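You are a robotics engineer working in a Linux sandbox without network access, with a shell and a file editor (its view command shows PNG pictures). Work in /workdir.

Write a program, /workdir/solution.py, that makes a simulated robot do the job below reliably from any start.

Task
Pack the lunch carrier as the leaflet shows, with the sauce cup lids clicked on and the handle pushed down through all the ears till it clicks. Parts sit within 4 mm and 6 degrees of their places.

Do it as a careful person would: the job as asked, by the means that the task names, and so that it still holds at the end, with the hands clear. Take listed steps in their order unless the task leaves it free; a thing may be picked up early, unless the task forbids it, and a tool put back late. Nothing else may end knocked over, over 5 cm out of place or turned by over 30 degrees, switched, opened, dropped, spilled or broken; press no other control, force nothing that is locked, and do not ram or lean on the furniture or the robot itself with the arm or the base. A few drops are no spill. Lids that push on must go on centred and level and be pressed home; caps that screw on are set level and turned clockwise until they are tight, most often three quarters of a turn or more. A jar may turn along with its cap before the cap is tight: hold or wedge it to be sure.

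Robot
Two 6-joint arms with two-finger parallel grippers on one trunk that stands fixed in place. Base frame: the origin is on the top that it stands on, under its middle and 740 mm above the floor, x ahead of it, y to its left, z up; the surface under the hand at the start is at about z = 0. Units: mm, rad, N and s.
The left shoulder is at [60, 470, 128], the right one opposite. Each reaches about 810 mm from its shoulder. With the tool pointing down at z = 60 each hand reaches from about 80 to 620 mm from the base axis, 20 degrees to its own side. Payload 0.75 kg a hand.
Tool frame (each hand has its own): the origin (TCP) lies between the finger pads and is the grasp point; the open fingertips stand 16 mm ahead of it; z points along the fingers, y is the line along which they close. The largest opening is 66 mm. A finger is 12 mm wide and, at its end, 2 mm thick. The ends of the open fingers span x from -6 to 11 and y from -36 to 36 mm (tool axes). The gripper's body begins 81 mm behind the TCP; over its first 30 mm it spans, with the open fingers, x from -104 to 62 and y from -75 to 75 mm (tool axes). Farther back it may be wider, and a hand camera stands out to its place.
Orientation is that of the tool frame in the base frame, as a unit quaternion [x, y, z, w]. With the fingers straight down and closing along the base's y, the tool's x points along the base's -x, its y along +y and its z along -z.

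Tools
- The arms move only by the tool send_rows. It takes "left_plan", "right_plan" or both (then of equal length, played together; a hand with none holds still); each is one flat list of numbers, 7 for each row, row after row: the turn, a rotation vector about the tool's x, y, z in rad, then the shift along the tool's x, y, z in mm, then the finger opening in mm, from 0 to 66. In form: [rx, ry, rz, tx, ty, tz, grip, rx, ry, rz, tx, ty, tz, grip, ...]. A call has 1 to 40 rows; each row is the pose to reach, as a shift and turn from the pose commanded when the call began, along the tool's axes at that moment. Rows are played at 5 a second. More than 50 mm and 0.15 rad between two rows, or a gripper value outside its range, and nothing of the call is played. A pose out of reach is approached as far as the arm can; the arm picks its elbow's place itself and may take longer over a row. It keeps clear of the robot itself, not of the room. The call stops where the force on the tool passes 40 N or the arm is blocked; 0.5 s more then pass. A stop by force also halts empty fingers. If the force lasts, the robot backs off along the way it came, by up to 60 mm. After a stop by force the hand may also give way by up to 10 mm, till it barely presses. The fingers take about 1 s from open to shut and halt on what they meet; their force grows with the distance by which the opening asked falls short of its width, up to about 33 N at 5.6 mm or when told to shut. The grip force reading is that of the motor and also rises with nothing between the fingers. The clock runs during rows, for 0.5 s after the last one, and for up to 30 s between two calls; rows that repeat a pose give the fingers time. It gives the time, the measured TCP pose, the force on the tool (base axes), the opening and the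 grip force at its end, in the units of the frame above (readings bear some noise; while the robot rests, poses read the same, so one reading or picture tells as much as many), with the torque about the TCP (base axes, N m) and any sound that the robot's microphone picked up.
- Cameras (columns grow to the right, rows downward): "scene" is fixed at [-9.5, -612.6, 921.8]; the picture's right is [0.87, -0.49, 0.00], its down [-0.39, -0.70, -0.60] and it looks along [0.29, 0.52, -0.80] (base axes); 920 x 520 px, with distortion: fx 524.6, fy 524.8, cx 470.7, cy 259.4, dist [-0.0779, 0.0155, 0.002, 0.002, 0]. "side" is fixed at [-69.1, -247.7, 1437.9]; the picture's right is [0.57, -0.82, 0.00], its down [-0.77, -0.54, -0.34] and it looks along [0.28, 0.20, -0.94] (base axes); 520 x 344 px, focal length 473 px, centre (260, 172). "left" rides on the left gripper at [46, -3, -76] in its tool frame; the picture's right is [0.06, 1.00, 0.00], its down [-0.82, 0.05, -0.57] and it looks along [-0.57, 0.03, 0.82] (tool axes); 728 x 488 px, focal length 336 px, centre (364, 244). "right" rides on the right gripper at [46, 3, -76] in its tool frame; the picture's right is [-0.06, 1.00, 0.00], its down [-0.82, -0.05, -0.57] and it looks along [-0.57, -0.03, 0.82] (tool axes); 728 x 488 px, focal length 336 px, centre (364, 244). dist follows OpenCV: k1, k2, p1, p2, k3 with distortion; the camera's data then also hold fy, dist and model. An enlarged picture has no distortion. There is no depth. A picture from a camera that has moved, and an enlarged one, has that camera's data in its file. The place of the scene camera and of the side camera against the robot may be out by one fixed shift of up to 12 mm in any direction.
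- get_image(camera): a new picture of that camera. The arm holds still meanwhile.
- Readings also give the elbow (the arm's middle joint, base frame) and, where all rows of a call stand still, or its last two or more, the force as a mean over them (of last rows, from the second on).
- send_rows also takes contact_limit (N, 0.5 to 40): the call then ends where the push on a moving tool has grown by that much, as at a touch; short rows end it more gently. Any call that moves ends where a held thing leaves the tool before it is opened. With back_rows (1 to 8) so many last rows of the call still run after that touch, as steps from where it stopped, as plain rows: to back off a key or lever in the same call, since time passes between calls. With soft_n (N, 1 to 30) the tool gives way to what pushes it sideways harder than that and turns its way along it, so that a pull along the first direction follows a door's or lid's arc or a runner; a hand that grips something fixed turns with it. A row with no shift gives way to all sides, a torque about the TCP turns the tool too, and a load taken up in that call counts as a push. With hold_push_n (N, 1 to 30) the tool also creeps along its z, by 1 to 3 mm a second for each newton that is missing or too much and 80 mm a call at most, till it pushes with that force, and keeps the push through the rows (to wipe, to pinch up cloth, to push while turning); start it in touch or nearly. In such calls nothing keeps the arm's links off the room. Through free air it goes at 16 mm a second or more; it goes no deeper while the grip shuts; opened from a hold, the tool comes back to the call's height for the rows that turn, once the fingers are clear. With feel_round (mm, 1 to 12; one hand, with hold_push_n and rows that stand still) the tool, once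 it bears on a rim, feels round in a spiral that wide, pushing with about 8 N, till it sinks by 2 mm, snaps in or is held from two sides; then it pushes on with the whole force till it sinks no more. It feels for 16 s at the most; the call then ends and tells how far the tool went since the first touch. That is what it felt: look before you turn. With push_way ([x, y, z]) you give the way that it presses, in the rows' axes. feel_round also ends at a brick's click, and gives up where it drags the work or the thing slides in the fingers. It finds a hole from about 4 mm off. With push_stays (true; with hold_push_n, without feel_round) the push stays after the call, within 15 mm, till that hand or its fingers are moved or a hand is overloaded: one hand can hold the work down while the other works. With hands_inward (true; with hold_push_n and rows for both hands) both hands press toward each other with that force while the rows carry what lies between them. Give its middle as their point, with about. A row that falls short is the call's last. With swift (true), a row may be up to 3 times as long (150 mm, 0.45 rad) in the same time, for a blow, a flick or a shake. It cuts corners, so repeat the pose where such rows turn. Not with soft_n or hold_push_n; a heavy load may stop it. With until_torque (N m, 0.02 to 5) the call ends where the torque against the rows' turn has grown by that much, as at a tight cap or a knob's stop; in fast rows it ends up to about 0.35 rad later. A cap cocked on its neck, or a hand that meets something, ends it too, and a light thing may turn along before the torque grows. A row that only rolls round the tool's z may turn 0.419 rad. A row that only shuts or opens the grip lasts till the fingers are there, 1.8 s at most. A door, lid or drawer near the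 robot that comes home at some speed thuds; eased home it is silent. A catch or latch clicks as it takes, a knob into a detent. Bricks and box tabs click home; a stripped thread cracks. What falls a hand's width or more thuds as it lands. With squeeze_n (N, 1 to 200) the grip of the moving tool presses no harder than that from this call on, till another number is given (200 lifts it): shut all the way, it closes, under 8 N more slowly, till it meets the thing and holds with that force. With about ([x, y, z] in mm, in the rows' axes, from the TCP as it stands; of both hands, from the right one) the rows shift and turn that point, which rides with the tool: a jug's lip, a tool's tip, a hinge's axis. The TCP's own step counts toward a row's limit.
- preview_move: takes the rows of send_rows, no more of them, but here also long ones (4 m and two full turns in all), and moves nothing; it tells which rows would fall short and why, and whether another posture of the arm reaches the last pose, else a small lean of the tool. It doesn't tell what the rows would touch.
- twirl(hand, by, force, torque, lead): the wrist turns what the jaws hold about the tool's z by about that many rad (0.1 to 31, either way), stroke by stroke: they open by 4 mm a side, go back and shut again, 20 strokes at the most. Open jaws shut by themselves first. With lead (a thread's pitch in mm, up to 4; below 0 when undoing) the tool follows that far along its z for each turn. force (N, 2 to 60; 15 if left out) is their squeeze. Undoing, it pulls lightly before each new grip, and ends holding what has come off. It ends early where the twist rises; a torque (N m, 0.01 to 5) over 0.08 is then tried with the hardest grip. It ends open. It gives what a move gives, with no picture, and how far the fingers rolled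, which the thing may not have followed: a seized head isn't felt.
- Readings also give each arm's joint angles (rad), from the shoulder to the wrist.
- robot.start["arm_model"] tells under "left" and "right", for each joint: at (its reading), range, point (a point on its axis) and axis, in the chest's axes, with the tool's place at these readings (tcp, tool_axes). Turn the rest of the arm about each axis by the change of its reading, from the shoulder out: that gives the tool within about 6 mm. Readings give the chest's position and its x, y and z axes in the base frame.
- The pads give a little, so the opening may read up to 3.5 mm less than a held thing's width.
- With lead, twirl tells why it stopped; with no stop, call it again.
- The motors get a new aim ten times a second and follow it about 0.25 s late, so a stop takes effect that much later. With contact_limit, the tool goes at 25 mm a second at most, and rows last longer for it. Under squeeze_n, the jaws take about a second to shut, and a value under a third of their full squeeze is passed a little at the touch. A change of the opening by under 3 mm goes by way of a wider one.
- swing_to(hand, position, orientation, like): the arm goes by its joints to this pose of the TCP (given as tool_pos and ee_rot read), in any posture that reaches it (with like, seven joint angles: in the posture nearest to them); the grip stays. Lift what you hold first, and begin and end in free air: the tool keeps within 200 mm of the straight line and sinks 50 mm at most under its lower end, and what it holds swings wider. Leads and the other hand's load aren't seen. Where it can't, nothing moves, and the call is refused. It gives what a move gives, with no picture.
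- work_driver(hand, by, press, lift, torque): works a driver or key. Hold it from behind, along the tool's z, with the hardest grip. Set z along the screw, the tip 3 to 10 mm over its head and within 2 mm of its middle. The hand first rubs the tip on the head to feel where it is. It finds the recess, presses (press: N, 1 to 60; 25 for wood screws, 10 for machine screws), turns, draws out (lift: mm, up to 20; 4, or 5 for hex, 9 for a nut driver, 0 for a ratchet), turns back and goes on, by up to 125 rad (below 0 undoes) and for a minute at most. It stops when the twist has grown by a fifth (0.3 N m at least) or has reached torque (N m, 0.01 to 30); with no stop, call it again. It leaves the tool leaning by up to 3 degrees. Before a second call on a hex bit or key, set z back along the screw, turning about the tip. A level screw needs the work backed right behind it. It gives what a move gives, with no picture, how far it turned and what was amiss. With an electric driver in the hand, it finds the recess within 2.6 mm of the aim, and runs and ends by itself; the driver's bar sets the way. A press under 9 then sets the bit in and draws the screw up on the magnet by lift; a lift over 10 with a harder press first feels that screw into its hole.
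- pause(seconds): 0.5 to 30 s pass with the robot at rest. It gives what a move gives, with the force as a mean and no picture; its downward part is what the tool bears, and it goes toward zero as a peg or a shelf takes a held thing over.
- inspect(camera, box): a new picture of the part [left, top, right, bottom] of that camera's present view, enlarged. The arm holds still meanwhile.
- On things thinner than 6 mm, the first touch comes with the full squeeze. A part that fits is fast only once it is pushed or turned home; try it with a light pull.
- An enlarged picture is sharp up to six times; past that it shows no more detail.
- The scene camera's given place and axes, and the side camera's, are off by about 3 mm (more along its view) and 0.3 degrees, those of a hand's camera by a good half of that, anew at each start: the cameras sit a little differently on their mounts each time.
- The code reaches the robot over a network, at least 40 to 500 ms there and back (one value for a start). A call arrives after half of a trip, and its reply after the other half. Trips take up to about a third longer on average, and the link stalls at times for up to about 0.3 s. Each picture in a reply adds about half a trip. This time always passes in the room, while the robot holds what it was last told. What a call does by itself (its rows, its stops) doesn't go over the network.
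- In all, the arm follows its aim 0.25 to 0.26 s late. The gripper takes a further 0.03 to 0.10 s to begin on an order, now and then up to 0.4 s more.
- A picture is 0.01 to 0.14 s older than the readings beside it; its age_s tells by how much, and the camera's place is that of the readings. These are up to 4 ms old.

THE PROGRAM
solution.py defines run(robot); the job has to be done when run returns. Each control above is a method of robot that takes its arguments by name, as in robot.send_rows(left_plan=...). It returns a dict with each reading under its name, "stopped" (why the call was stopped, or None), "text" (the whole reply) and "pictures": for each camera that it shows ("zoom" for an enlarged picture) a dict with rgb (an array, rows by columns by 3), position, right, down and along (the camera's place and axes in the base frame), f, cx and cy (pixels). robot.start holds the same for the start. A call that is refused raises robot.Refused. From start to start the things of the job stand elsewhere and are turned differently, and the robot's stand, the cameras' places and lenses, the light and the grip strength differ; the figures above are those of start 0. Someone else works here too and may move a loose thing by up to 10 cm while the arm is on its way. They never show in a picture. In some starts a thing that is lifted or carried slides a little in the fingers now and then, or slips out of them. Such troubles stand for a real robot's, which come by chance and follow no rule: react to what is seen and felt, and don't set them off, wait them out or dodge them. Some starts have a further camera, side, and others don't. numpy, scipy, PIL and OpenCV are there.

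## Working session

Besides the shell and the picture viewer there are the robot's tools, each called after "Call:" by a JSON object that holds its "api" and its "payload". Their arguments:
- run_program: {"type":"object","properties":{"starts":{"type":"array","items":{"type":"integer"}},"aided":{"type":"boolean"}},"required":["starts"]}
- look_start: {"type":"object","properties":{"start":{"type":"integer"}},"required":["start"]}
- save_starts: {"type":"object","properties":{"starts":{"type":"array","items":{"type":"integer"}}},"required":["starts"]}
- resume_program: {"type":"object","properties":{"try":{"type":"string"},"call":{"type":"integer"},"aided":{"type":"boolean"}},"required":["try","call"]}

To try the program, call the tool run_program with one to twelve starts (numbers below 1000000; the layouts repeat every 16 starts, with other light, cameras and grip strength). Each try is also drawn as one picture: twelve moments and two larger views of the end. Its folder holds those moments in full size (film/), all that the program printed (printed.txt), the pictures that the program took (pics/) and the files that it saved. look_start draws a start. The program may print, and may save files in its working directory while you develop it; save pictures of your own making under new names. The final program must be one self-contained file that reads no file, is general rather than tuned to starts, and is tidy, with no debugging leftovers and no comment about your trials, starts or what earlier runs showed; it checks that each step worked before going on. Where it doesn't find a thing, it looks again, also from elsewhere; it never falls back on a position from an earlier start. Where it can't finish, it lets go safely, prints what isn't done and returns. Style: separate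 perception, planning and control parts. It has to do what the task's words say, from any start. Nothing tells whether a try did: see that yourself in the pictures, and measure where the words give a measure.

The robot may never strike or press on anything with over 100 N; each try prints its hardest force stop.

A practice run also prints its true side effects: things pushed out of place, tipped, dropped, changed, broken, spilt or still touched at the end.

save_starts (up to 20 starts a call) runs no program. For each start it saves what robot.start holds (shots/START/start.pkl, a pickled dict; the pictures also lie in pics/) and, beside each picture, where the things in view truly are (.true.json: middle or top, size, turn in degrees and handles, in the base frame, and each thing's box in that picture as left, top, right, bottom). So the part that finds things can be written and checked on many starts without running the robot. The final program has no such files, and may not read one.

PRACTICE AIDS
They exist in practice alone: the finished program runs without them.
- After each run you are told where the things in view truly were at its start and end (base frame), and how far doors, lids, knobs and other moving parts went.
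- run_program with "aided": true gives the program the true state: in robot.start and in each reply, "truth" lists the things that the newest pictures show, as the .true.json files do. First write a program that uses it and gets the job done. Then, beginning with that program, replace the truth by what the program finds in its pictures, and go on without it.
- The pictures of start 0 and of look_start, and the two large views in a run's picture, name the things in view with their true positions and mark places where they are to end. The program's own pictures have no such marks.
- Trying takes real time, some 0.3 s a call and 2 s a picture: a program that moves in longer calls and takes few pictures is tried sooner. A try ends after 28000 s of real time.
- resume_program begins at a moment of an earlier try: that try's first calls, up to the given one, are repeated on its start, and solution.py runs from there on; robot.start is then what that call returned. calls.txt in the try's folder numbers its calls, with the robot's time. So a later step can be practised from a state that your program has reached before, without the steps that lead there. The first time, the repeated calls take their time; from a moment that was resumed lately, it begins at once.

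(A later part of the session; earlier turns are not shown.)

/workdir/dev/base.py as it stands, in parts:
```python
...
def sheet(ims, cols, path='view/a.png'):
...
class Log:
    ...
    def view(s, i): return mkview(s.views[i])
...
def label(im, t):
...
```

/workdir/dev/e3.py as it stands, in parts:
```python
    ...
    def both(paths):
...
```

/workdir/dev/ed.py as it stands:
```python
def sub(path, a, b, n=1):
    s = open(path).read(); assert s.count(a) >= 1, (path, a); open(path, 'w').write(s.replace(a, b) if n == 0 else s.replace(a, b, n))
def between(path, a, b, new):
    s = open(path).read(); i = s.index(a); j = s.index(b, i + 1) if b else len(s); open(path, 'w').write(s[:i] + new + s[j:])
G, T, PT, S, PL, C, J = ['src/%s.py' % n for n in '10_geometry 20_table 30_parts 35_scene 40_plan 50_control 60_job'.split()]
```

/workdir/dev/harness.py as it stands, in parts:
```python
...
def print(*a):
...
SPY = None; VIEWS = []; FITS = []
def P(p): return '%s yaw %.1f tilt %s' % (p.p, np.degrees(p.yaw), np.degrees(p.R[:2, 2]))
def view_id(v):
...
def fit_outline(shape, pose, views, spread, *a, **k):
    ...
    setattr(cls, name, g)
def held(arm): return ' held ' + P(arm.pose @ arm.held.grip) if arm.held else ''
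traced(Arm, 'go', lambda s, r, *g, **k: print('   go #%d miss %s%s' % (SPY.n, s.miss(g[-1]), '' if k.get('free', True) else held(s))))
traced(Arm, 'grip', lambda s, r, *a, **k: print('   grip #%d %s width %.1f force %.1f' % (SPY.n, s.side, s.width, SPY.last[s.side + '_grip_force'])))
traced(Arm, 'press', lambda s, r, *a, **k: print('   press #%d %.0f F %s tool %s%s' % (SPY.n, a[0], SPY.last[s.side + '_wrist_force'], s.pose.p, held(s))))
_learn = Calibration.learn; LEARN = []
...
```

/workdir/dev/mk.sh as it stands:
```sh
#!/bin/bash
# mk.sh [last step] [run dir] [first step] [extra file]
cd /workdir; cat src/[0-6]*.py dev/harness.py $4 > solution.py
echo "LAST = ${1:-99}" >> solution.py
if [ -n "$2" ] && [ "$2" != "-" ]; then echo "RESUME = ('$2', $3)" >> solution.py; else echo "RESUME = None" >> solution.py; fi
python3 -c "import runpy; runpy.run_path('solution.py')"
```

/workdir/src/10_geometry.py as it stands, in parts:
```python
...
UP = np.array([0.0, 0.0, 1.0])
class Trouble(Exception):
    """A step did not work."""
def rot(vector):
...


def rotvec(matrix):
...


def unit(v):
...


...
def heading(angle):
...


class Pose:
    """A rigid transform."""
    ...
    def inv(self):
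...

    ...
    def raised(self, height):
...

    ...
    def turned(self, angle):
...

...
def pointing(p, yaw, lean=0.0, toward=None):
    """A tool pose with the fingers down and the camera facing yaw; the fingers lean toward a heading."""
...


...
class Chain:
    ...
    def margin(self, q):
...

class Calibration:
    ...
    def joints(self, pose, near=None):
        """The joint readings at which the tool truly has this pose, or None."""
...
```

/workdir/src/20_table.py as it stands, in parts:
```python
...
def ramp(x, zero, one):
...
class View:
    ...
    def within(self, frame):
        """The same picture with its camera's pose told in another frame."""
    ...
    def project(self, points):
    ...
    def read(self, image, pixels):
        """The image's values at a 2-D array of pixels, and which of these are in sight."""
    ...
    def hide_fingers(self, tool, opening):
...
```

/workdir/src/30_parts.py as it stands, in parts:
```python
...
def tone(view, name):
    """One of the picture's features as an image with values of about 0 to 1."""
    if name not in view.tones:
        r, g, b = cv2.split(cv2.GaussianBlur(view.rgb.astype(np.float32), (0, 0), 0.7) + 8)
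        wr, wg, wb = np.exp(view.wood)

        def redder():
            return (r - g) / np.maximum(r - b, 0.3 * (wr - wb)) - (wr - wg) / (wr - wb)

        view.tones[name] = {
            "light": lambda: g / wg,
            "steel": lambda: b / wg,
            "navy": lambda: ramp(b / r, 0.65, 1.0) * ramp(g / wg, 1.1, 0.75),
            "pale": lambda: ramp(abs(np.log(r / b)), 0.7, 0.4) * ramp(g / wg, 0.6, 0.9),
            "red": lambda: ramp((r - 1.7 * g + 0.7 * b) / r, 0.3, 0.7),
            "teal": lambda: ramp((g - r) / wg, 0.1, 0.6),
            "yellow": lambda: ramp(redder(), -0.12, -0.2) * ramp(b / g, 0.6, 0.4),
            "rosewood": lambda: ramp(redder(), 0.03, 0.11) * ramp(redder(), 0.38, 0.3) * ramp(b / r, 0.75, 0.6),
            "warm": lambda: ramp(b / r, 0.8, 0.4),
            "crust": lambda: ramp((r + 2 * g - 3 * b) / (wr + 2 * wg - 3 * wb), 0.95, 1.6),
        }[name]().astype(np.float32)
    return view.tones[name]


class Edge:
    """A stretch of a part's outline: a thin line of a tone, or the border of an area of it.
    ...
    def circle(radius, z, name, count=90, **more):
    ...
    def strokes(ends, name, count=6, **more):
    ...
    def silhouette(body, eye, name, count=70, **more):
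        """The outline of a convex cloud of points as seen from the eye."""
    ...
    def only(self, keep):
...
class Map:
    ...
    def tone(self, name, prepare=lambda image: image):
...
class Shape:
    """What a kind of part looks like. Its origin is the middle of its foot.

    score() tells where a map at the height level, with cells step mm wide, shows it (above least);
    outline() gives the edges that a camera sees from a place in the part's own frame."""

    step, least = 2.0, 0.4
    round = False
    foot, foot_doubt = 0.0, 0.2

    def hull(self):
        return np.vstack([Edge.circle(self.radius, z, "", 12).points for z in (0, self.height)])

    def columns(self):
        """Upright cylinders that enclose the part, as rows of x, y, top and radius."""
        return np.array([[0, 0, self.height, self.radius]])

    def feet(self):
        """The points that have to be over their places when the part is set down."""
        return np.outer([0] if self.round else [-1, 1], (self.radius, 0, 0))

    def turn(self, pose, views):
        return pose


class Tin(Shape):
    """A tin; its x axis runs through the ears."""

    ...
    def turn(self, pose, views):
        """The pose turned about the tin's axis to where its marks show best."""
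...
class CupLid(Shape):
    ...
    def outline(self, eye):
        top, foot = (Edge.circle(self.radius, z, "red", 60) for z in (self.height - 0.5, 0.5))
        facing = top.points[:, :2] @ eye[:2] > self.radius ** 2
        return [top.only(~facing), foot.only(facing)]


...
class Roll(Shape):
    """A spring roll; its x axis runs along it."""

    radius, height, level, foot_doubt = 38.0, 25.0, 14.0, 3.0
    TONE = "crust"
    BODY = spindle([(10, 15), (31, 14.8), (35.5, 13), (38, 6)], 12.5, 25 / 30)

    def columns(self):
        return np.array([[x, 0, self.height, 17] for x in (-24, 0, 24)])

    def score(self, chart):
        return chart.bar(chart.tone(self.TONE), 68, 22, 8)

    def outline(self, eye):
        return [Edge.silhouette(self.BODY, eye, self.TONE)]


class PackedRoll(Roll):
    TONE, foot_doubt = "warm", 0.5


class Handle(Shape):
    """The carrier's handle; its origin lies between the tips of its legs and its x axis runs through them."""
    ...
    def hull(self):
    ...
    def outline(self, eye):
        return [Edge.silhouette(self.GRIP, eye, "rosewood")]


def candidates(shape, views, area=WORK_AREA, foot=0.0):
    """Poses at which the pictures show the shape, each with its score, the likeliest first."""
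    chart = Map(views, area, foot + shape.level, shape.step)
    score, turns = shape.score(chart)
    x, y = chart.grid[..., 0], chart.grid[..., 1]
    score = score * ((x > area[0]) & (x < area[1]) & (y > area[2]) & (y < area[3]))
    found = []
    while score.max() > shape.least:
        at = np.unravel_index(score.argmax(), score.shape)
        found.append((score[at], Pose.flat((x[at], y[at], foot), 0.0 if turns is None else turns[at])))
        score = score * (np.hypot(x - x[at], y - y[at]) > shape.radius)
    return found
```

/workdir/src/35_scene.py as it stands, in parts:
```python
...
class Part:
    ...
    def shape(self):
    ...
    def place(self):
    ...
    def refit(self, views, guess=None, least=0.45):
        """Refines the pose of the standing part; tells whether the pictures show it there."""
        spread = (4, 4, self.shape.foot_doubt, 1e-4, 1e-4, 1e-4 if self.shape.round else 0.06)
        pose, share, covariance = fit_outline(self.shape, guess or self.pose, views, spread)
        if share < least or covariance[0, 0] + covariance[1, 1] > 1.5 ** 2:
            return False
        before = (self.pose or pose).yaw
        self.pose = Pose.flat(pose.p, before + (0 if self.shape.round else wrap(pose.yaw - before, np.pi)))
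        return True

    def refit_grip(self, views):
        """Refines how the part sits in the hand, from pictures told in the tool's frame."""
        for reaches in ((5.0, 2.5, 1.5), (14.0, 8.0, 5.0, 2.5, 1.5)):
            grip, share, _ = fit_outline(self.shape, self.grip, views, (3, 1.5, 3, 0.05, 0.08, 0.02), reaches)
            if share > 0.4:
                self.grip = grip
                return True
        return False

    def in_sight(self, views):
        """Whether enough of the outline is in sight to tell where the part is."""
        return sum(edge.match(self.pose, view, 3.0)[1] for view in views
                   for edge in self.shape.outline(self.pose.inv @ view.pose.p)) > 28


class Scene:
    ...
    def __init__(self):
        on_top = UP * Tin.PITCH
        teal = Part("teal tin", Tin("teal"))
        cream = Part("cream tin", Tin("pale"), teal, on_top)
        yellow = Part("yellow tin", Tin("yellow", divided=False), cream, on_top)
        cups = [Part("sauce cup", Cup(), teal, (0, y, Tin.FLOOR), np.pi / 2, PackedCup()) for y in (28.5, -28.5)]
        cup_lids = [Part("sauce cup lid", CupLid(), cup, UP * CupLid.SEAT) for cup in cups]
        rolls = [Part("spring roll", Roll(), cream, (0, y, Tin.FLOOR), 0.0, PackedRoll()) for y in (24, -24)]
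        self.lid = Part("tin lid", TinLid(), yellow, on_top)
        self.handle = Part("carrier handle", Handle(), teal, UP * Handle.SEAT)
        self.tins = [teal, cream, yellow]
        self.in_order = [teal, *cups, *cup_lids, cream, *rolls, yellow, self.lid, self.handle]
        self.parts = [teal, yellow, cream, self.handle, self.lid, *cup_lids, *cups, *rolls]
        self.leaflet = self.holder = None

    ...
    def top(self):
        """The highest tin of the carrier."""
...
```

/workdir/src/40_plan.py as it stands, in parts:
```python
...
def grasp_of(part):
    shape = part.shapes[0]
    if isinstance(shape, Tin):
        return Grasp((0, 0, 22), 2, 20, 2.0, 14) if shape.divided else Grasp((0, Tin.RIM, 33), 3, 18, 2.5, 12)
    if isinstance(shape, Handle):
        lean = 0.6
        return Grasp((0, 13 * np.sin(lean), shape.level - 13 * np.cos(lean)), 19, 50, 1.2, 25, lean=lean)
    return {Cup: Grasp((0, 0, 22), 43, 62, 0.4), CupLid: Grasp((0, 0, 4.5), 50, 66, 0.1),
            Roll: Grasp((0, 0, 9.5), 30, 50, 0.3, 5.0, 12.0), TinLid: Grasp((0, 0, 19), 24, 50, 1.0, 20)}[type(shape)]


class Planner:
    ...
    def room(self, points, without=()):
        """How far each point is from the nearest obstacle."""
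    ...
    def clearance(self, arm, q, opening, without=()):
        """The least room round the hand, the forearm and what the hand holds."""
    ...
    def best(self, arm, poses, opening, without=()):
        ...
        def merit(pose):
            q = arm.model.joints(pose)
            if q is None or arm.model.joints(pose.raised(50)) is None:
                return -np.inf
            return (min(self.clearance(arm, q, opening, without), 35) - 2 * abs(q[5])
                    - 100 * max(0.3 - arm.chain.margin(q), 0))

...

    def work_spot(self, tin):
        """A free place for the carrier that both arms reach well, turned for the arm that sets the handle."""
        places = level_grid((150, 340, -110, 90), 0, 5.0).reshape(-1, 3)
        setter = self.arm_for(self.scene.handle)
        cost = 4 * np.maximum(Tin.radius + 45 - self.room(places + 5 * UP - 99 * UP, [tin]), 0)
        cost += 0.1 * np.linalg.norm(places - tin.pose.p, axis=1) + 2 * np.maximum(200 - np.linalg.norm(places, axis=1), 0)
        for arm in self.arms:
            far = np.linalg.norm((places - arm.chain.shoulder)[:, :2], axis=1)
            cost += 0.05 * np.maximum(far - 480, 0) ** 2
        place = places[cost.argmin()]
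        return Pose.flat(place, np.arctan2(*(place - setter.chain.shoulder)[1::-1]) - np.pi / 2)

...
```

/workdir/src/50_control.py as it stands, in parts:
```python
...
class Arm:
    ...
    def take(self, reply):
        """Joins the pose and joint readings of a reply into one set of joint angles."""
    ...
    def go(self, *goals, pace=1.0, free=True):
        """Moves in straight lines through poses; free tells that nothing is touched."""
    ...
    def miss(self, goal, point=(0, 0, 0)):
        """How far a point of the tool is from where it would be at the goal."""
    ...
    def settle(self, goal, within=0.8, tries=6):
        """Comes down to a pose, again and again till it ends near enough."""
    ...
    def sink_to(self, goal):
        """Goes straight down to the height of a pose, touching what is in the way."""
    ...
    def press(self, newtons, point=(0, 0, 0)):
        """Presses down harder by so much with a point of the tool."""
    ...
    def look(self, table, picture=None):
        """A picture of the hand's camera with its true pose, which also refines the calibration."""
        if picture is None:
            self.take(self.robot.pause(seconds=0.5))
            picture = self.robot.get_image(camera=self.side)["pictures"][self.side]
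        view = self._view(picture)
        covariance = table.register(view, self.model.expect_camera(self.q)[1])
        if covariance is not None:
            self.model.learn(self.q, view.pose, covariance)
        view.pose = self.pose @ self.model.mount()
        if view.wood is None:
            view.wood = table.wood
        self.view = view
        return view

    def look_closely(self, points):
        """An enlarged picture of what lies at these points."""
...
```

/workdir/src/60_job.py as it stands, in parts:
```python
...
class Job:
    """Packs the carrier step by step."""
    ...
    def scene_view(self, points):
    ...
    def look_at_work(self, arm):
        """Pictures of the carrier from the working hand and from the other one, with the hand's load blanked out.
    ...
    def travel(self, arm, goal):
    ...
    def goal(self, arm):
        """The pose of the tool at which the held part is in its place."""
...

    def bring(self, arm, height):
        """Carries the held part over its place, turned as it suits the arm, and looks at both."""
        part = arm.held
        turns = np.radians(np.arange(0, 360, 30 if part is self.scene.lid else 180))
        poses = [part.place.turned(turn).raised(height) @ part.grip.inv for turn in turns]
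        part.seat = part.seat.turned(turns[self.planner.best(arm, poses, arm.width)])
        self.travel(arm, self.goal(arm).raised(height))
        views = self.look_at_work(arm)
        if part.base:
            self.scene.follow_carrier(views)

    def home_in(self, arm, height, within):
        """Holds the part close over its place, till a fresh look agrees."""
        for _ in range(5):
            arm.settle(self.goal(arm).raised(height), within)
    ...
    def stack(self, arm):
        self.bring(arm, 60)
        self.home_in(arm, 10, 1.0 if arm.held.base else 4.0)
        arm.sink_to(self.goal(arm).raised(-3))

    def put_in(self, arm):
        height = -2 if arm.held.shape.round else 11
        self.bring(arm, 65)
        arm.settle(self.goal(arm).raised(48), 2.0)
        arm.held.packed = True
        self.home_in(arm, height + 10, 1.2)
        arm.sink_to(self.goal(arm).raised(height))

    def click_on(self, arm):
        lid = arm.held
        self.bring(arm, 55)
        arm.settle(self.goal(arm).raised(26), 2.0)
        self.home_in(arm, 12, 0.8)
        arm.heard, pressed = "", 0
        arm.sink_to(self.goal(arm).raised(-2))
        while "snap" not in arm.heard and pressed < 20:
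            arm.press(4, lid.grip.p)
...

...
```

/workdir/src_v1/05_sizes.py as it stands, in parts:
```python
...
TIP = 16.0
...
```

View /workdir/view/a.png

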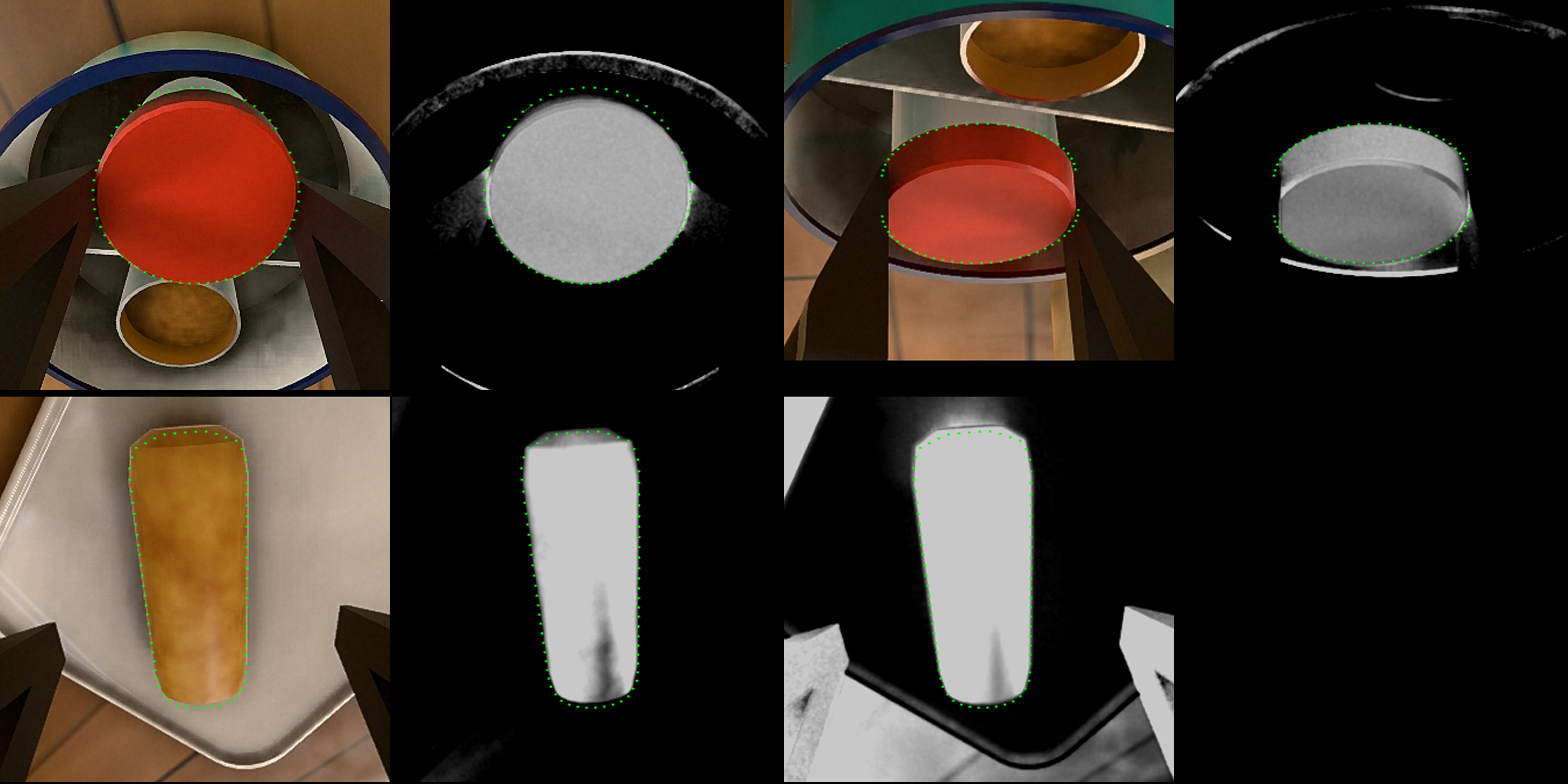

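```bash
cd /workdir && python3 - <<'E'
exec(open('dev/ed.py').read())
sub(PT, '''ramp((r - 1.7 * g + 0.7 * b) / r, 0.3, 0.7),''', '''ramp((r - 1.7 * g + 0.7 * b) / r, 0.3, 0.7) * ramp(b / r, 0.75, 0.6),''')
sub(PT, '''        return [top.only(~facing), foot.only(facing)]''', '''        shiny = unit(eye - foot.points)[:, 2] > 0.88
        return [top.only(~facing), foot.only(facing & ~shiny)]''')
sub(PT, '''    def turn(self, pose, views):
        return pose
''', '''    def turn(self, pose, views):
        return pose

    def rest(self, pose, views):
        return pose
''')
sub(PT, '''    radius, height, level, foot_doubt = 38.0, 25.0, 14.0, 3.0
    TONE = "crust"
''', '''    radius, height, level = 38.0, 25.0, 14.0
    TONE, DISH = "crust", 4.0
''')
sub(PT, '''

class PackedRoll(Roll):
    TONE, foot_doubt = "warm", 0.5
''', '''
    def rest(self, pose, views):
        """The pose at the height of what the roll lies on: the pale dish or the table."""
        beside = pose @ Edge.strokes([[(-25, y, 0), (25, y, 0)] for y in (-28, 28)], "").points
        reads = [view.read(tone(view, "pale"), view.project(beside)[None]) for view in views]
        pale = sum(values[seen].sum() for values, seen in reads) > 0.3 * sum(seen.sum() for _, seen in reads)
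        return pose.raised(self.DISH * pale - pose.p[2])


class PackedRoll(Roll):
    TONE = "warm"
    rest = Shape.rest
''')
sub(PT, '''    foot, foot_doubt = 0.0, 0.2
''', '''    foot = 0.0
''')
sub(S, '''        spread = (4, 4, self.shape.foot_doubt, 1e-4, 1e-4, 1e-4 if self.shape.round else 0.06)
        pose, share, covariance = fit_outline(self.shape, guess or self.pose, views, spread)
''', '''        spread = (4, 4, 1e-3, 1e-4, 1e-4, 1e-4 if self.shape.round else 0.06)
        pose, share, covariance = fit_outline(self.shape, self.shape.rest(guess or self.pose, views), views, spread)
''')
between(S, "        for reaches in ((5.0", "    def in_sight", '''        best = (0.35, None)
        for doubt, reaches, cost in ((0.1, (1.5, 1.5), 0.0), (1, (5, 2.5, 1.5), 0.04), (3, (14, 8, 5, 2.5, 1.5), 0.12)):
            if best[0] < 0.9 - cost:
                spread = doubt * np.array([3, 1.5, 3, 0.05, 0.08, 0.02])
                grip, share, _ = fit_outline(self.shape, self.grip, views, spread, reaches)
                if share - cost > best[0]:
                    best = share - cost, grip
        self.grip = best[1] or self.grip
        return best[1] is not None

''')
sub(PL, '''            if q is None or arm.model.joints(pose.raised(50)) is None:
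                return -np.inf
            return (min(self.clearance(arm, q, opening, without), 35) - 2 * abs(q[5])
                    - 100 * max(0.3 - arm.chain.margin(q), 0))''', '''            if q is None:
                return -np.inf
            return (min(self.clearance(arm, q, opening, without), 35) - 2 * abs(q[5])
                    - 100 * max(0.3 - arm.chain.margin(q), 0) - 50 * (arm.model.joints(pose.raised(75)) is None))''')
sub(PL, "30, 50, 0.3, 5.0, 12.0)", "30, 50, 0.3, 4.0, 12.0)")
sub(J, "        self.bring(arm, 60)\n", "        self.bring(arm, 35 if arm.held is self.scene.lid else 60)\n")
between(J, "    def put_in", "    def click_on", '''    def put_in(self, arm):
        """Sets a part into a tin, or lets it go just above the floor where the fingers have no room."""
        part = arm.held
        self.bring(arm, 65)
        arm.settle(self.goal(arm).raised(48), 2.0)
        part.packed = True
        tips = (part.base.pose.inv @ self.goal(arm) @ (0, 0, TIP))[2]
        height = -1.0 if part.shape.round else Tin.DIVIDER - 7 - tips
        self.home_in(arm, height + 9, 1.2)
        arm.sink_to(self.goal(arm).raised(height))

''')
E
cat > dev/x1.py <<'E'
def push_in(self, arm):
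    part = arm.held
    for pose in [None]:
        v = arm.look(self.table); view_id(v); print('own', view_id(v), P(arm.pose @ part.grip))
    poses = [part.place.turned(t).raised(145) @ part.grip.inv for t in (0, np.pi)]
    part.seat = part.seat.turned(np.pi * self.planner.best(arm, poses, arm.width))
    self.travel(arm, self.goal(arm).raised(145))
    v = arm.look(self.table); print('own', view_id(v), P(arm.pose @ part.grip))
    H = arm.pose @ part.grip
    print('H', H.p.tolist(), H.R.tolist())
    o = arm.partner
    print(view_id(o.look(self.table)))
    print(view_id(o.look_closely(H @ (1.15 * part.shape.hull() - UP * 30))))
    for x in (-65, 65):
        tip = H @ np.array([(x + a, b, c) for a in (-20, 20) for b in (-20, 20) for c in (-40, 30)])
        print(view_id(o.look_closely(tip)), view_id(arm.look_closely(tip)))
    print(view_id(self.scene_view(H @ part.shape.hull())))
    raise Trouble('x')
Job.push_in = push_in
E
grep STEP runs/012_start2/log.txt | tail -1; dev/mk.sh 11 012_start2 10 dev/x1.py
```

```text
STEP 10 tin lid after call 286 t=515 real 761 cpu 22
```

Call:
{"api": "resume_program", "payload": {"try": "012_start2", "call": 286, "aided": true}}

```text
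start 2: the program ran to its end; ended at 604 s after 51 calls; force stops 0; side effects: lc handle is still touched; picture: runs/013_start2/film.png
truly, at the start (base frame, mm): teal tin middle [261.0, -38.0, 26.0], turned -94.0 degrees; cream tin middle [95.0, 154.0, 26.0], turned -96.0 degrees; yellow tin middle [467.0, 74.0, 26.0], turned 178.0 degrees; tin lid middle [297.0, -415.0, 17.0], turned -145.0 degrees; sauce cup middle [326.0, 311.0, 16.0], turned 104.0 degrees; spring roll middle [147.0, -329.0, 13.0], turned 26.0 degrees; sauce cup middle [320.0, 142.0, 16.0], turned -54.0 degrees; spring roll middle [127.0, -151.0, 13.0], turned 17.0 degrees; sauce cup lid middle [438.0, 294.0, 6.0], turned -97.0 degrees; sauce cup lid middle [453.0, 193.0, 6.0], turned 42.0 degrees; carrier handle middle [416.0, -135.0, 107.0], turned -73.0 degrees; handle holder middle [418.0, -134.0, 25.0], turned -73.0 degrees; square dish middle [257.0, -245.0, 4.0], turned -90.0 degrees; leaflet middle [676.0, 137.0, 133.0], turned -91.0 degrees
truly, at the end (base frame, mm): teal tin middle [191.0, 7.0, 26.0], turned -16.0 degrees; cream tin middle [192.0, 8.0, 72.0], turned -17.0 degrees; yellow tin middle [191.0, 9.0, 118.0], turned 163.0 degrees; tin lid middle [192.0, 9.0, 155.0], turned -87.0 degrees; sauce cup middle [184.0, -20.0, 23.0], turned 28.0 degrees; spring roll middle [184.0, -17.0, 66.0], turned 163.0 degrees; sauce cup middle [200.0, 36.0, 23.0], turned -101.0 degrees; spring roll middle [198.0, 31.0, 66.0], turned 162.0 degrees; sauce cup lid middle [184.0, -20.0, 36.0], turned 11.0 degrees; carrier handle middle [192.0, 15.0, 261.0], turned -17.0 degrees; handle holder middle [418.0, -134.0, 25.0], turned -73.0 degrees; square dish middle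 [257.0, -245.0, 4.0], turned -90.0 degrees
step 11 <run_path>.Trouble: x
calls 337 t 601.6 real 146
```

```bash
cd /workdir; cut -c1-200 runs/013_start2/log.txt | head -60; tail -3 runs/013_start2/calls.txt | cut -c1-100; python3 - <<'E'
exec(open('dev/base.py').read())
L=Log('013_2'); n=len(L.views)
sheet([label(cv2.resize(L.view(i).rgb,(546,366),interpolation=cv2.INTER_AREA),str(i)) for i in range(n-9,n)],3)
E
```

```text
STEP 10 tin lid after call 286 t=0 real 0 cpu 1
   fit0 TinLid v1 share 1.00 moved [-0.5  0.3  0. ] [ 0. -0. -0.] -> [ 306.6 -420.8    0.3]
   go #293 miss [ 0.  -0.4  2.1]
   fit1 TinLid v1 share 1.00 moved [ 0.8 -0.   0. ] [ 0. -0. -0.] -> [ 307.4 -420.8    0.3]
   fit2 TinLid v2 share 1.00 moved [-0.4 -0.1  0. ] [ 0. -0. -0.] -> [ 307.  -420.9    0.3]
   go #296 miss [-0.2  0.4 -0.1]
   go #297 miss [-0.1  0.2 -0.2]
   grip #298 right width 22.8 force 25.8
   go #299 miss [-1.1 -0.3 -1.8]
   fit3 TinLid v2 share 0.95 moved [-0.   0.  -0.2] [ 0.2 -0.4  0. ] -> [ 1.8  0.  33.4]
   fit4 Tin v2 share 0.85 moved [-0.   0.9  0. ] [ 0.  -0.   0.3] -> [201.3   3.4  92. ]
   go #304 miss [ 1.  -0.  -3.4]
   fit5 TinLid v2 share 0.95 moved [-0.1  0.   0. ] [0.1 0.  0. ] -> [ 1.7  0.1 33.4]
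   go #308 miss [-0.5  0.2  3.5] held [201.6   3.7 138.8] yaw 73.2 tilt [ 0.1 -0.1]
   grip #309 right width 42.6 force 0.1
   go #310 miss [-0.7  0.9 -1.3]
   fit6 TinLid v2 share 0.98 moved [ 0.2 -1.   0. ] [ 0.  0. -0.] -> [201.8   2.8 138.3]
  TRUE teal tin [-0.6  1.9 26. ] yaw 1 tilt 0; cream tin [-1.2  0.7 72. ] yaw -0 tilt 0; yellow tin [  0.   0. 118.] yaw 0 tilt 0; tin lid [ -1.   -0.3 155. ] yaw -70 tilt 0; sauce cup [-1.8 29.8 23. 
  SEEN teal tin [0.6 1.6 0.1] yaw 0.0; yellow tin [ 0.  0. 92.] yaw 0.0; cream tin [ 0.8  1.6 45.4] yaw -0.1; tin lid [  0.2   0.3 138.3] yaw -89.9; sauce cup lid [  0.7 -26.   30.1] yaw 89.6; sauce c
STEP 11 carrier handle after call 314 t=565 real 78 cpu 2
   fit7 Handle v1 share 0.77 moved [-0.3  0.9  0. ] [-0.   0.   0.2] -> [ 424.1 -141.8   10. ]
   go #318 miss [0.5 0.5 1.1]
   fit8 Handle v1 share 0.98 moved [ 0.1 -0.2  0. ] [-0.  -0.  -0.1] -> [ 424.2 -142.    10. ]
   fit9 Handle v2 share 0.86 moved [-0.   0.1  0. ] [-0.  -0.  -0.1] -> [ 424.2 -141.9   10. ]
   go #321 miss [-0.5 -0.6  2.1]
   go #322 miss [-1.   0.3  0.3]
   grip #323 right width 15.2 force 26.2
   go #324 miss [-1.1  1.2 -5.2]
own 10 [ 421.3 -142.2   79.4] yaw -72.0 tilt [ 0.5 -0.1]
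own 11 [202.5   4.2 162.7] yaw -16.9 tilt [0.1 0.3]
H [202.48561196053956, 4.201977419694495, 162.74848106562422] [[0.9568902830711886, 0.29044695294965645, 0.0012464694943347236], [-0.29044909074923747, 0.9568714517772303, 0.006029133990579355], [0.00
12
13
14 15
16 17
18
Traceback (most recent call last):
  File "solution.py", line 1610, in run
    step(); report(job)
    ~~~~^^
  File "solution.py", line 1355, in <lambda>
    return [("the look at the table", self.survey)] + [(part.name, lambda part=part: self.pack(part)) for part in self.scene.in_order]
                                                                                     ~~~~~~~~~^^^^^^
  File "solution.py", line 1495, in pack
    ways.get(type(part.shape), self.stack)(arm)
    ~~~~~~~~~~~~~~~~~~~~~~~~~~~~~~~~~~~~~~^^^^^
  File "solution.py", line 1634, in push_in
    raise Trouble('x')
<run_path>.Trouble: x

335 603.2 s inspect
336 603.5 s inspect
337 603.9 s inspect
```

View /workdir/view/a.png

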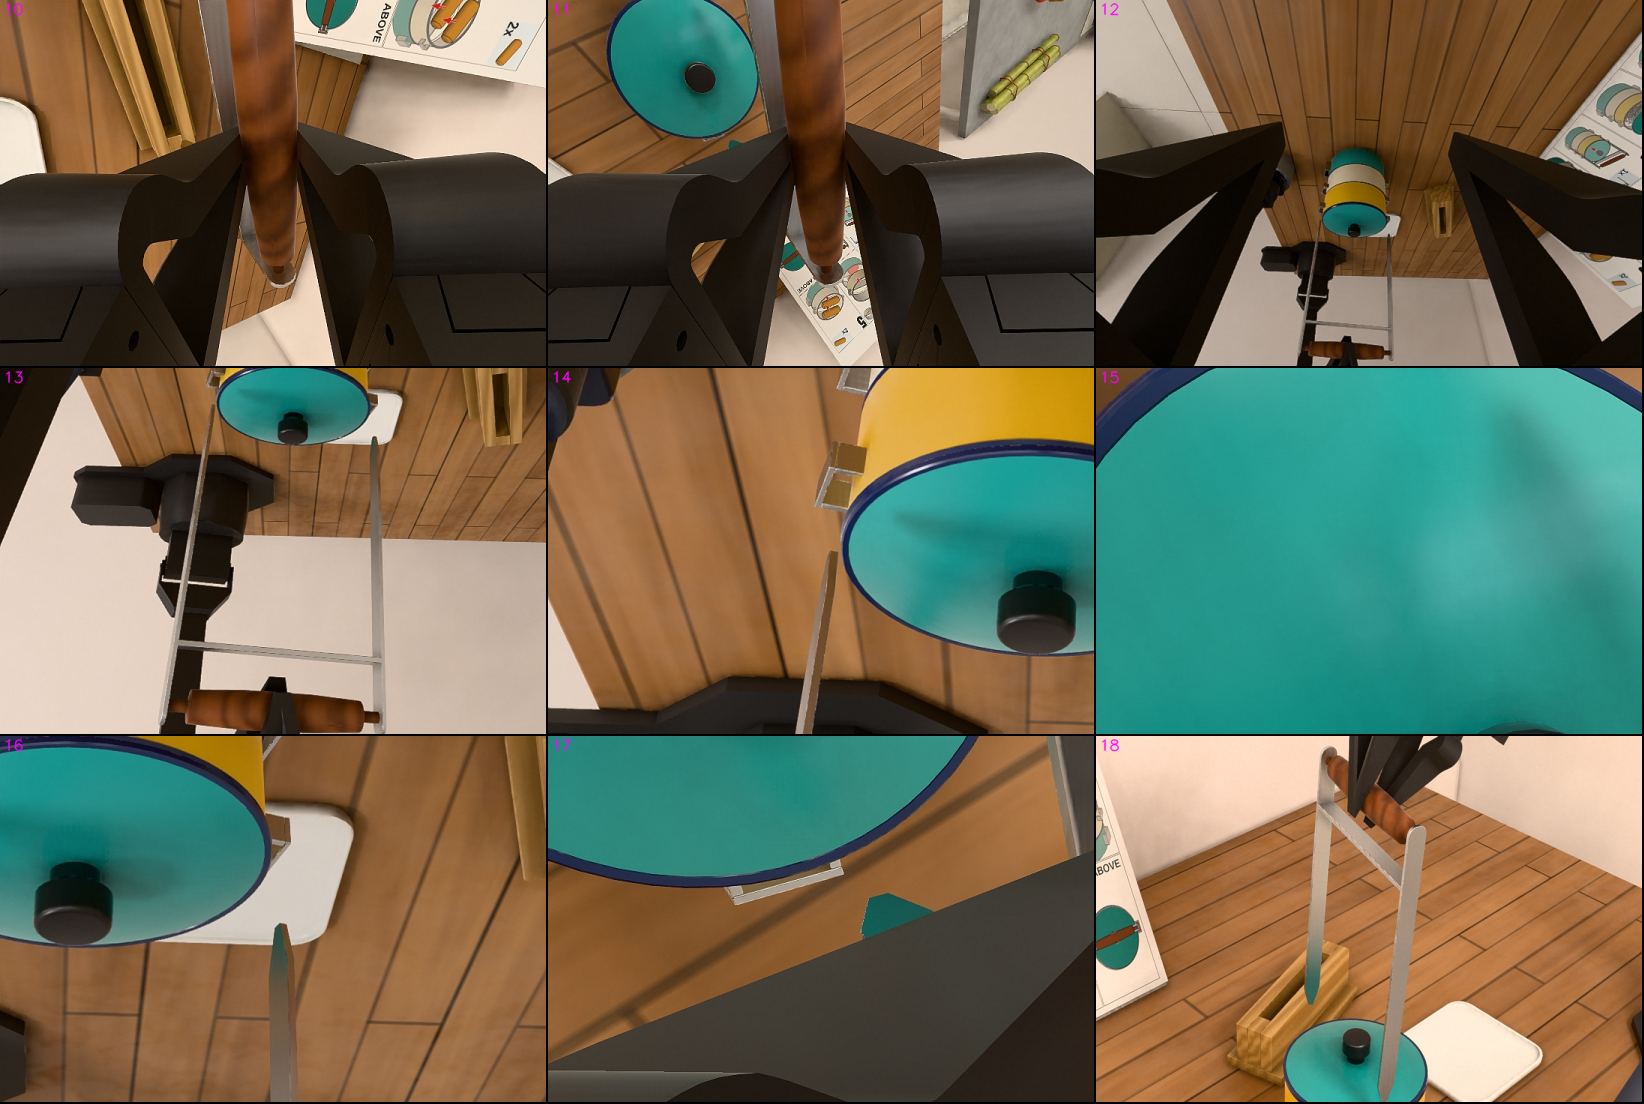

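```bash
cd /workdir && python3 - <<'E'
exec(open('dev/ed.py').read())
sub(PT, '''        view.tones[name] = {
''', '''        def slopes():
            return [cv2.Sobel(np.log(c + 25), cv2.CV_32F, dx, 1 - dx) for c in (r, g, b) for dx in (0, 1)]

        view.tones[name] = {
            "contrast": lambda: np.log1p(2 * np.linalg.norm(slopes(), axis=0)),
''')
sub(PT, '''    def hull(self):
        return np.array([(x, y, z) for x in (-66, 66)''', '''    LEGS = np.array([[(x + dx, sign * y, z) for y, z in ((2.5, 0), (7, 10), (7, 184)) for sign in (-1, 1)
                      for dx in (-1.25, 1.25)] for x in (-64.75, 64.75)])
    BAR = np.array([(x, y, z) for x in (-63.5, 63.5) for y in (-7, 7) for z in (153.5, 156)])

    def hull(self):
        return np.array([(x, y, z) for x in (-66, 66)''')
sub(PT, '''        return [Edge.silhouette(self.GRIP, eye, "rosewood")]
''', '''        return [Edge.silhouette(self.GRIP, eye, "rosewood")]


class WholeHandle(Handle):
    """The handle with its legs, which mirror their surroundings and show only by their edges."""

    def steel(self, eye):
        return [Edge.silhouette(body, eye, "contrast", 90, line=0.5, least=0.1) for body in (*self.LEGS, self.BAR)]

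    def outline(self, eye):
        return super().outline(eye) + self.steel(eye)

    def turn(self, pose, views):
        """The pose swung about the grip to where the legs show best."""
        pivot = UP * self.level
        swings = rot(np.radians([(x, y, 0) for x in np.arange(-12, 12.1, 0.3) for y in np.arange(-6, 6.1, 0.2)]))
        score = 0.0
        for view in views:
            points = np.vstack([edge.points for edge in self.steel(pose.inv @ view.pose.p)[:2]])
            swung = pose @ ((points - pivot) @ swings.transpose(0, 2, 1) + pivot)
            values, seen = view.read(tone(view, "contrast"), view.project(swung))
            score += (np.minimum(values, 1.0) * seen).sum(1)
        return pose @ Pose(pivot, swings[np.argmax(score)]) @ Pose(-pivot)
''')
E
python3 - <<'E'
exec(open('dev/base.py').read())
import re,ast
L=Log('013_2'); l=[x for x in open('runs/013_start2/log.txt') if x.startswith('H ')][0][2:]; i=l.index(']')+1
H=Pose(ast.literal_eval(l[:i]),ast.literal_eval(l[i:].strip()))
vs=[L.view(i) for i in (13,14,16,18)]; sh=WholeHandle()
t=time.time(); H1=sh.turn(H,vs); print(time.time()-t, H1.p, np.degrees(rotvec(H.R.T@H1.R)))
H2,share,cov=fit_outline(sh,H1,vs,(3,3,3,.03,.03,.03),(2,1.5,1)); print(H2.p,np.degrees(rotvec(H.R.T@H2.R)),share)
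def full(v,sh,pose,k=1):
    im=cv2.resize(v.rgb,None,fx=k,fy=k)
    for e in sh.outline(pose.inv@v.pose.p):
        for q in v.project(pose@e.points): cv2.circle(im,tuple(int(a) for a in ((q+.5)*k-.5)*16),12,(0,255,0),-1,cv2.LINE_AA,4)
    return im
sheet([full(v,sh,H2,1.1) for v in vs],2)
E
```

```text
0.26780033111572266 [204.11  11.78 162.86] [ 2.4  0.2 -0. ]
[204.44  14.02 163.56] [ 3.42 -0.2  -0.62] 0.8605633802816901
```

View /workdir/view/a.png

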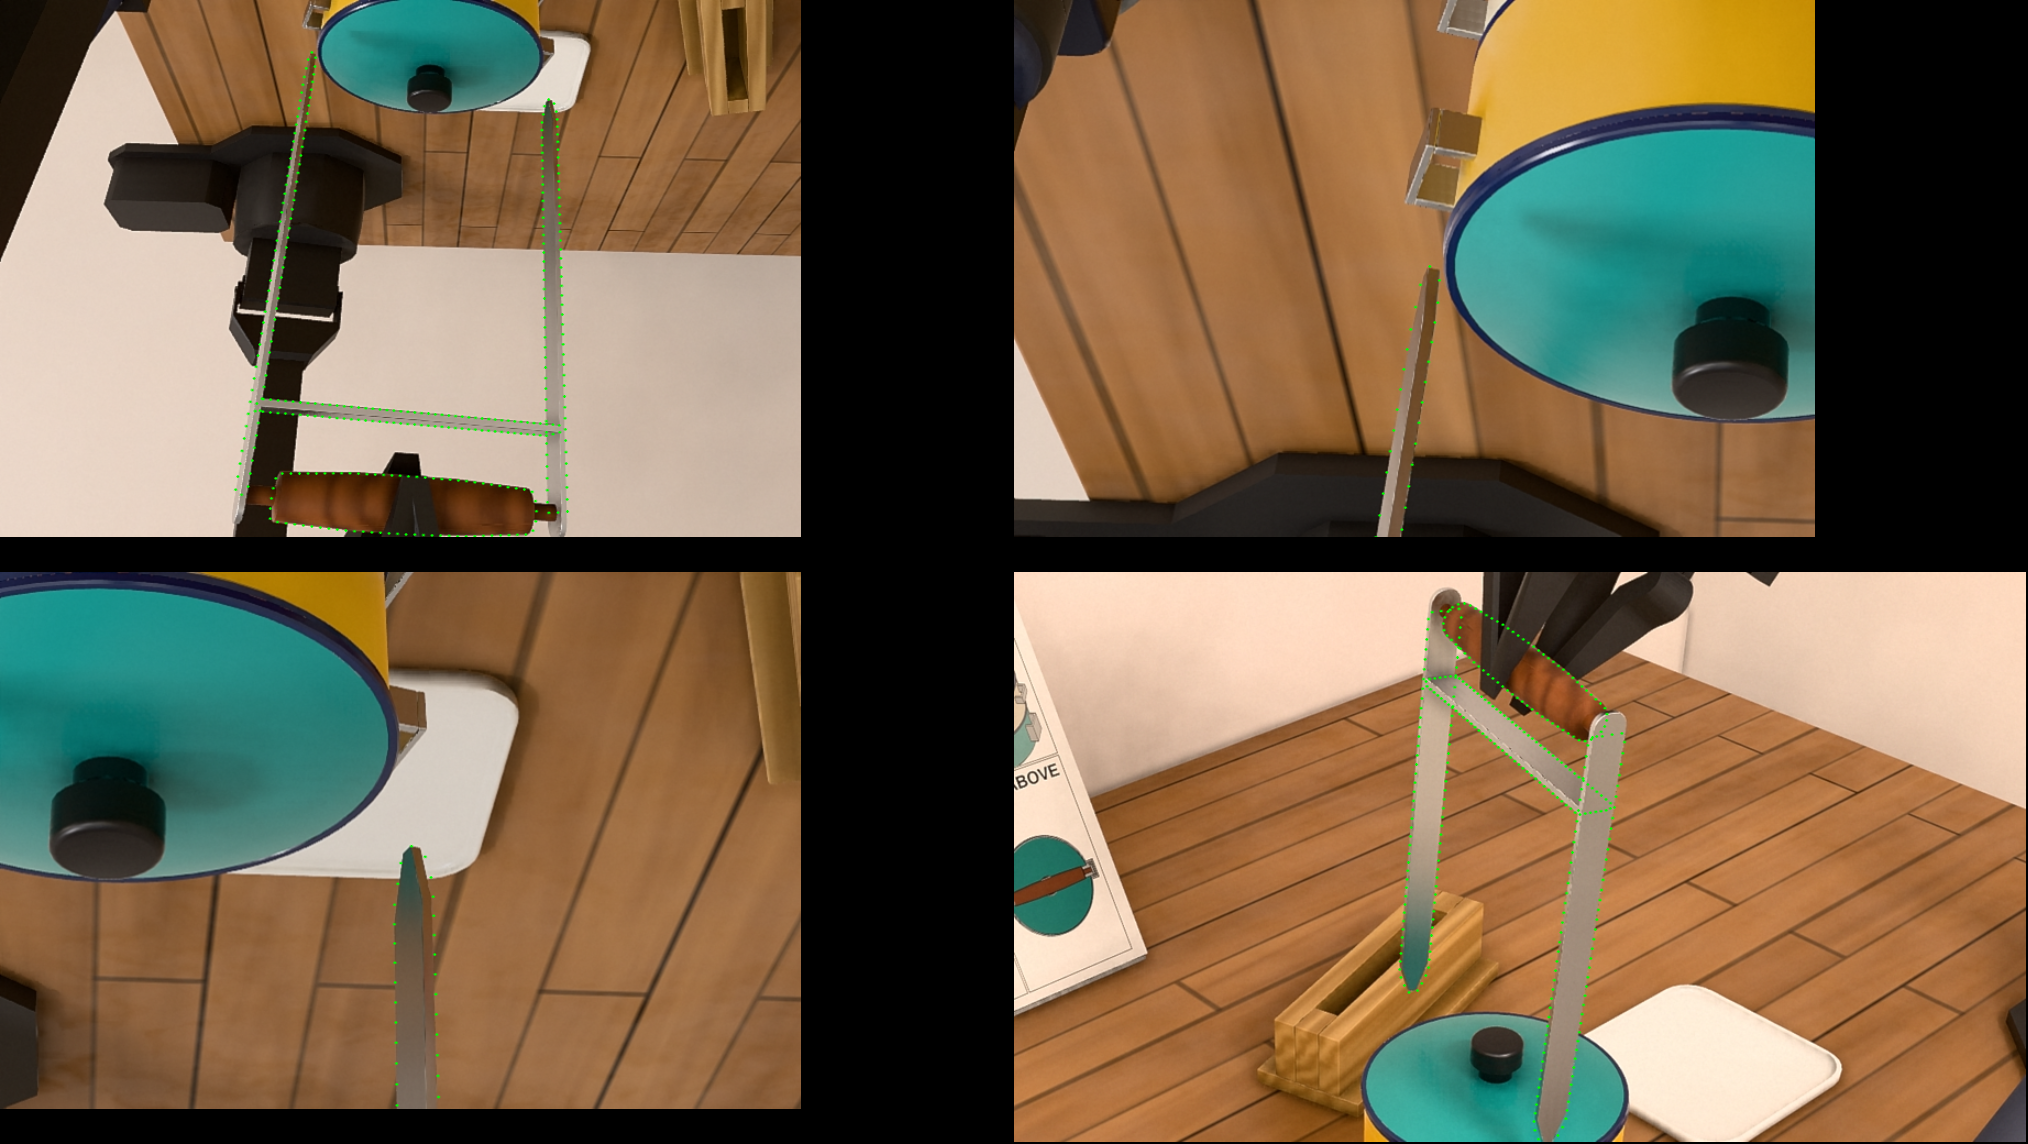

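```bash
cd /workdir && python3 - <<'E'
exec(open('dev/ed.py').read())
sub(PT, "((2.5, 0), (7, 10), (7, 184))", "((2, 0), (7, 15), (7, 184))")
sub(PL, '''    def work_spot(self, tin):''', '''    def side_lookout(self, arm, carrier, angle):
        """A pose from which the hand's camera sees the handle over the carrier, this far off its broad side."""
        side = carrier.yaw + np.pi / 2 * np.sign(arm.outward * np.cos(carrier.yaw)) + angle
        return pointing(carrier.p + 320 * heading(side) + 320 * UP, side + np.pi, 0.5)

    def work_spot(self, tin):''')
between(J, "    def push_in", None, '''    def look_at_handle(self, arm):
        around = np.vstack([arm.pose @ arm.held.grip @ arm.held.shape.hull() + UP * z for z in (-60, 15)])
        view = arm.partner.look_closely(around)
        view.hide_fingers(arm.pose, arm.width)
        return view

    def measure_handle(self, arm):
        """Has the other hand look at the held handle from three sides."""
        handle, views = arm.held, []
        for angle in (0.7, -0.45, 0.15):
            self.travel(arm.partner, self.planner.side_lookout(arm.partner, handle.base.pose, angle))
            arm.partner.look(self.table)
            views.append(self.look_at_handle(arm))
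        held = [view.within(arm.pose) for view in views]
        handle.packed = True
        handle.grip, share, _ = fit_outline(handle.shape, handle.shape.turn(handle.grip, held), held,
                                            (3, 3, 3, 0.03, 0.03, 0.03), (2.5, 1.5, 1.0))
        if share < 0.4:
            raise Trouble("the handle's legs are not to be seen")
        return views

    def push_in(self, arm):
        handle = arm.held
        self.carry(arm, 145)
        views = self.measure_handle(arm)
        top = self.scene.top
        print(top.refit(views), self.scene.lid.refit(views))
        ear = top.pose.p[2] + Tin.EAR - handle.place.p[2]
        handle.seat = Pose(np.r_[(handle.base.pose.inv @ top.pose.p)[:2], handle.seat.p[2]], handle.seat.R)
        arm.settle(self.goal(arm).raised(ear + 18), 1.2)
        arm.settle(self.goal(arm).raised(ear + 4), 0.8)
        view = self.look_at_handle(arm)
        handle.refit_grip([view.within(arm.pose)])
        for height in (ear - 10, ear - 42, ear - 56, ear - 88, ear - 102, 0, -8):
            arm.go(self.goal(arm).raised(height), free=False)
            view = self.look_at_handle(arm)
            fit_outline(handle.shape, handle.grip, [view.within(arm.pose)], (1, 1, 1, 0.02, 0.02, 0.01), (2, 1.5))
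            if arm.miss(self.goal(arm).raised(height))[2] > 4.5:
                break
        if height <= 0:
            for _ in range(8):
                if "heard" not in arm.heard:
                    arm.press(4)
        raise Trouble("x")

''')
sub(J, '''    def bring(self, arm, height):
        """Carries the held part over its place, turned as it suits the arm, and looks at both."""
''', '''    def carry(self, arm, height):
        """Carries the held part over its place, turned as it suits the arm."""
''')
sub(J, '''        self.travel(arm, self.goal(arm).raised(height))
        views = self.look_at_work(arm)
        if part.base:
''', '''        self.travel(arm, self.goal(arm).raised(height))
        arm.heard = ""

    def bring(self, arm, height):
        self.carry(arm, height)
        views = self.look_at_work(arm)
        if arm.held.base:
''')
sub(S, "UP * Handle.SEAT)", "UP * Handle.SEAT, 0.0, WholeHandle())")
sub(C, '''            self.take(self.robot.pause(seconds=0.5))
''', '''            reply = self.robot.pause(seconds=0.5)
            self.take(reply)
            self.partner.take(reply)
''')
H='dev/harness.py'
sub(H, "def held(arm): return ' held ' + P(arm.pose @ arm.held.grip) if arm.held else ''", '''def held(arm):
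    if not arm.held: return ''
    tr = ' '.join('%s%s/%d/%d' % (t['name'][:2], [int(c) for c in t['centre']], t['yaw'], t['tilt']) for t in (SPY.last.get('truth') or []) if t['name'].endswith('tin') or t['name'] == 'carrier handle') if 'handle' in arm.held.name else ''
    return ' held ' + P(arm.held.place.inv @ arm.pose @ arm.held.grip) + ' F %s ' % SPY.last[arm.side + '_wrist_force'] + tr''')
sub(H, "print('   press #%d %.0f F %s tool %s%s' % (SPY.n, a[0], SPY.last[s.side + '_wrist_force'], s.pose.p, held(s)))", "print('   press #%d %.0f %s' % (SPY.n, a[0], held(s)))")
sub(H, "'' if k.get('free', True) else held(s)", "held(s)")
E
cat > dev/x1.py <<'E'
_pack = Job.pack
def pack(self, part):
    self.scene.handle.shapes = (Handle(), WholeHandle()); _pack(self, part)
Job.pack = pack
E
dev/mk.sh 11 013_start2 11 dev/x1.py
```

```text
(no output)
```

Call:
{"api": "resume_program", "payload": {"try": "013_start2", "call": 314, "aided": true}}

```text
start 2: the program ran to its end; ended at 647 s after 43 calls; force stops 0; side effects: lc handle is still touched; picture: runs/014_start2/film.png
truly, at the start (base frame, mm): teal tin middle [261.0, -38.0, 26.0], turned -94.0 degrees; cream tin middle [95.0, 154.0, 26.0], turned -96.0 degrees; yellow tin middle [467.0, 74.0, 26.0], turned 178.0 degrees; tin lid middle [297.0, -415.0, 17.0], turned -145.0 degrees; sauce cup middle [326.0, 311.0, 16.0], turned 104.0 degrees; spring roll middle [147.0, -329.0, 13.0], turned 26.0 degrees; sauce cup middle [320.0, 142.0, 16.0], turned -54.0 degrees; spring roll middle [127.0, -151.0, 13.0], turned 17.0 degrees; sauce cup lid middle [438.0, 294.0, 6.0], turned -97.0 degrees; sauce cup lid middle [453.0, 193.0, 6.0], turned 42.0 degrees; carrier handle middle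 [416.0, -135.0, 107.0], turned -73.0 degrees; handle holder middle [418.0, -134.0, 25.0], turned -73.0 degrees; square dish middle [257.0, -245.0, 4.0], turned -90.0 degrees; leaflet middle [676.0, 137.0, 133.0], turned -91.0 degrees
truly, at the end (base frame, mm): teal tin middle [191.0, 7.0, 26.0], turned -16.0 degrees; cream tin middle [192.0, 8.0, 72.0], turned -17.0 degrees; yellow tin middle [191.0, 9.0, 118.0], turned 163.0 degrees; tin lid middle [192.0, 9.0, 155.0], turned -87.0 degrees; carrier handle middle [191.0, 8.0, 117.0], turned -17.0 degrees; handle holder middle [418.0, -134.0, 25.0], turned -72.0 degrees; square dish middle [257.0, -245.0, 4.0], turned -90.0 degrees
step 11 <run_path>.Trouble: x
calls 357 t 646.6 real 148
```

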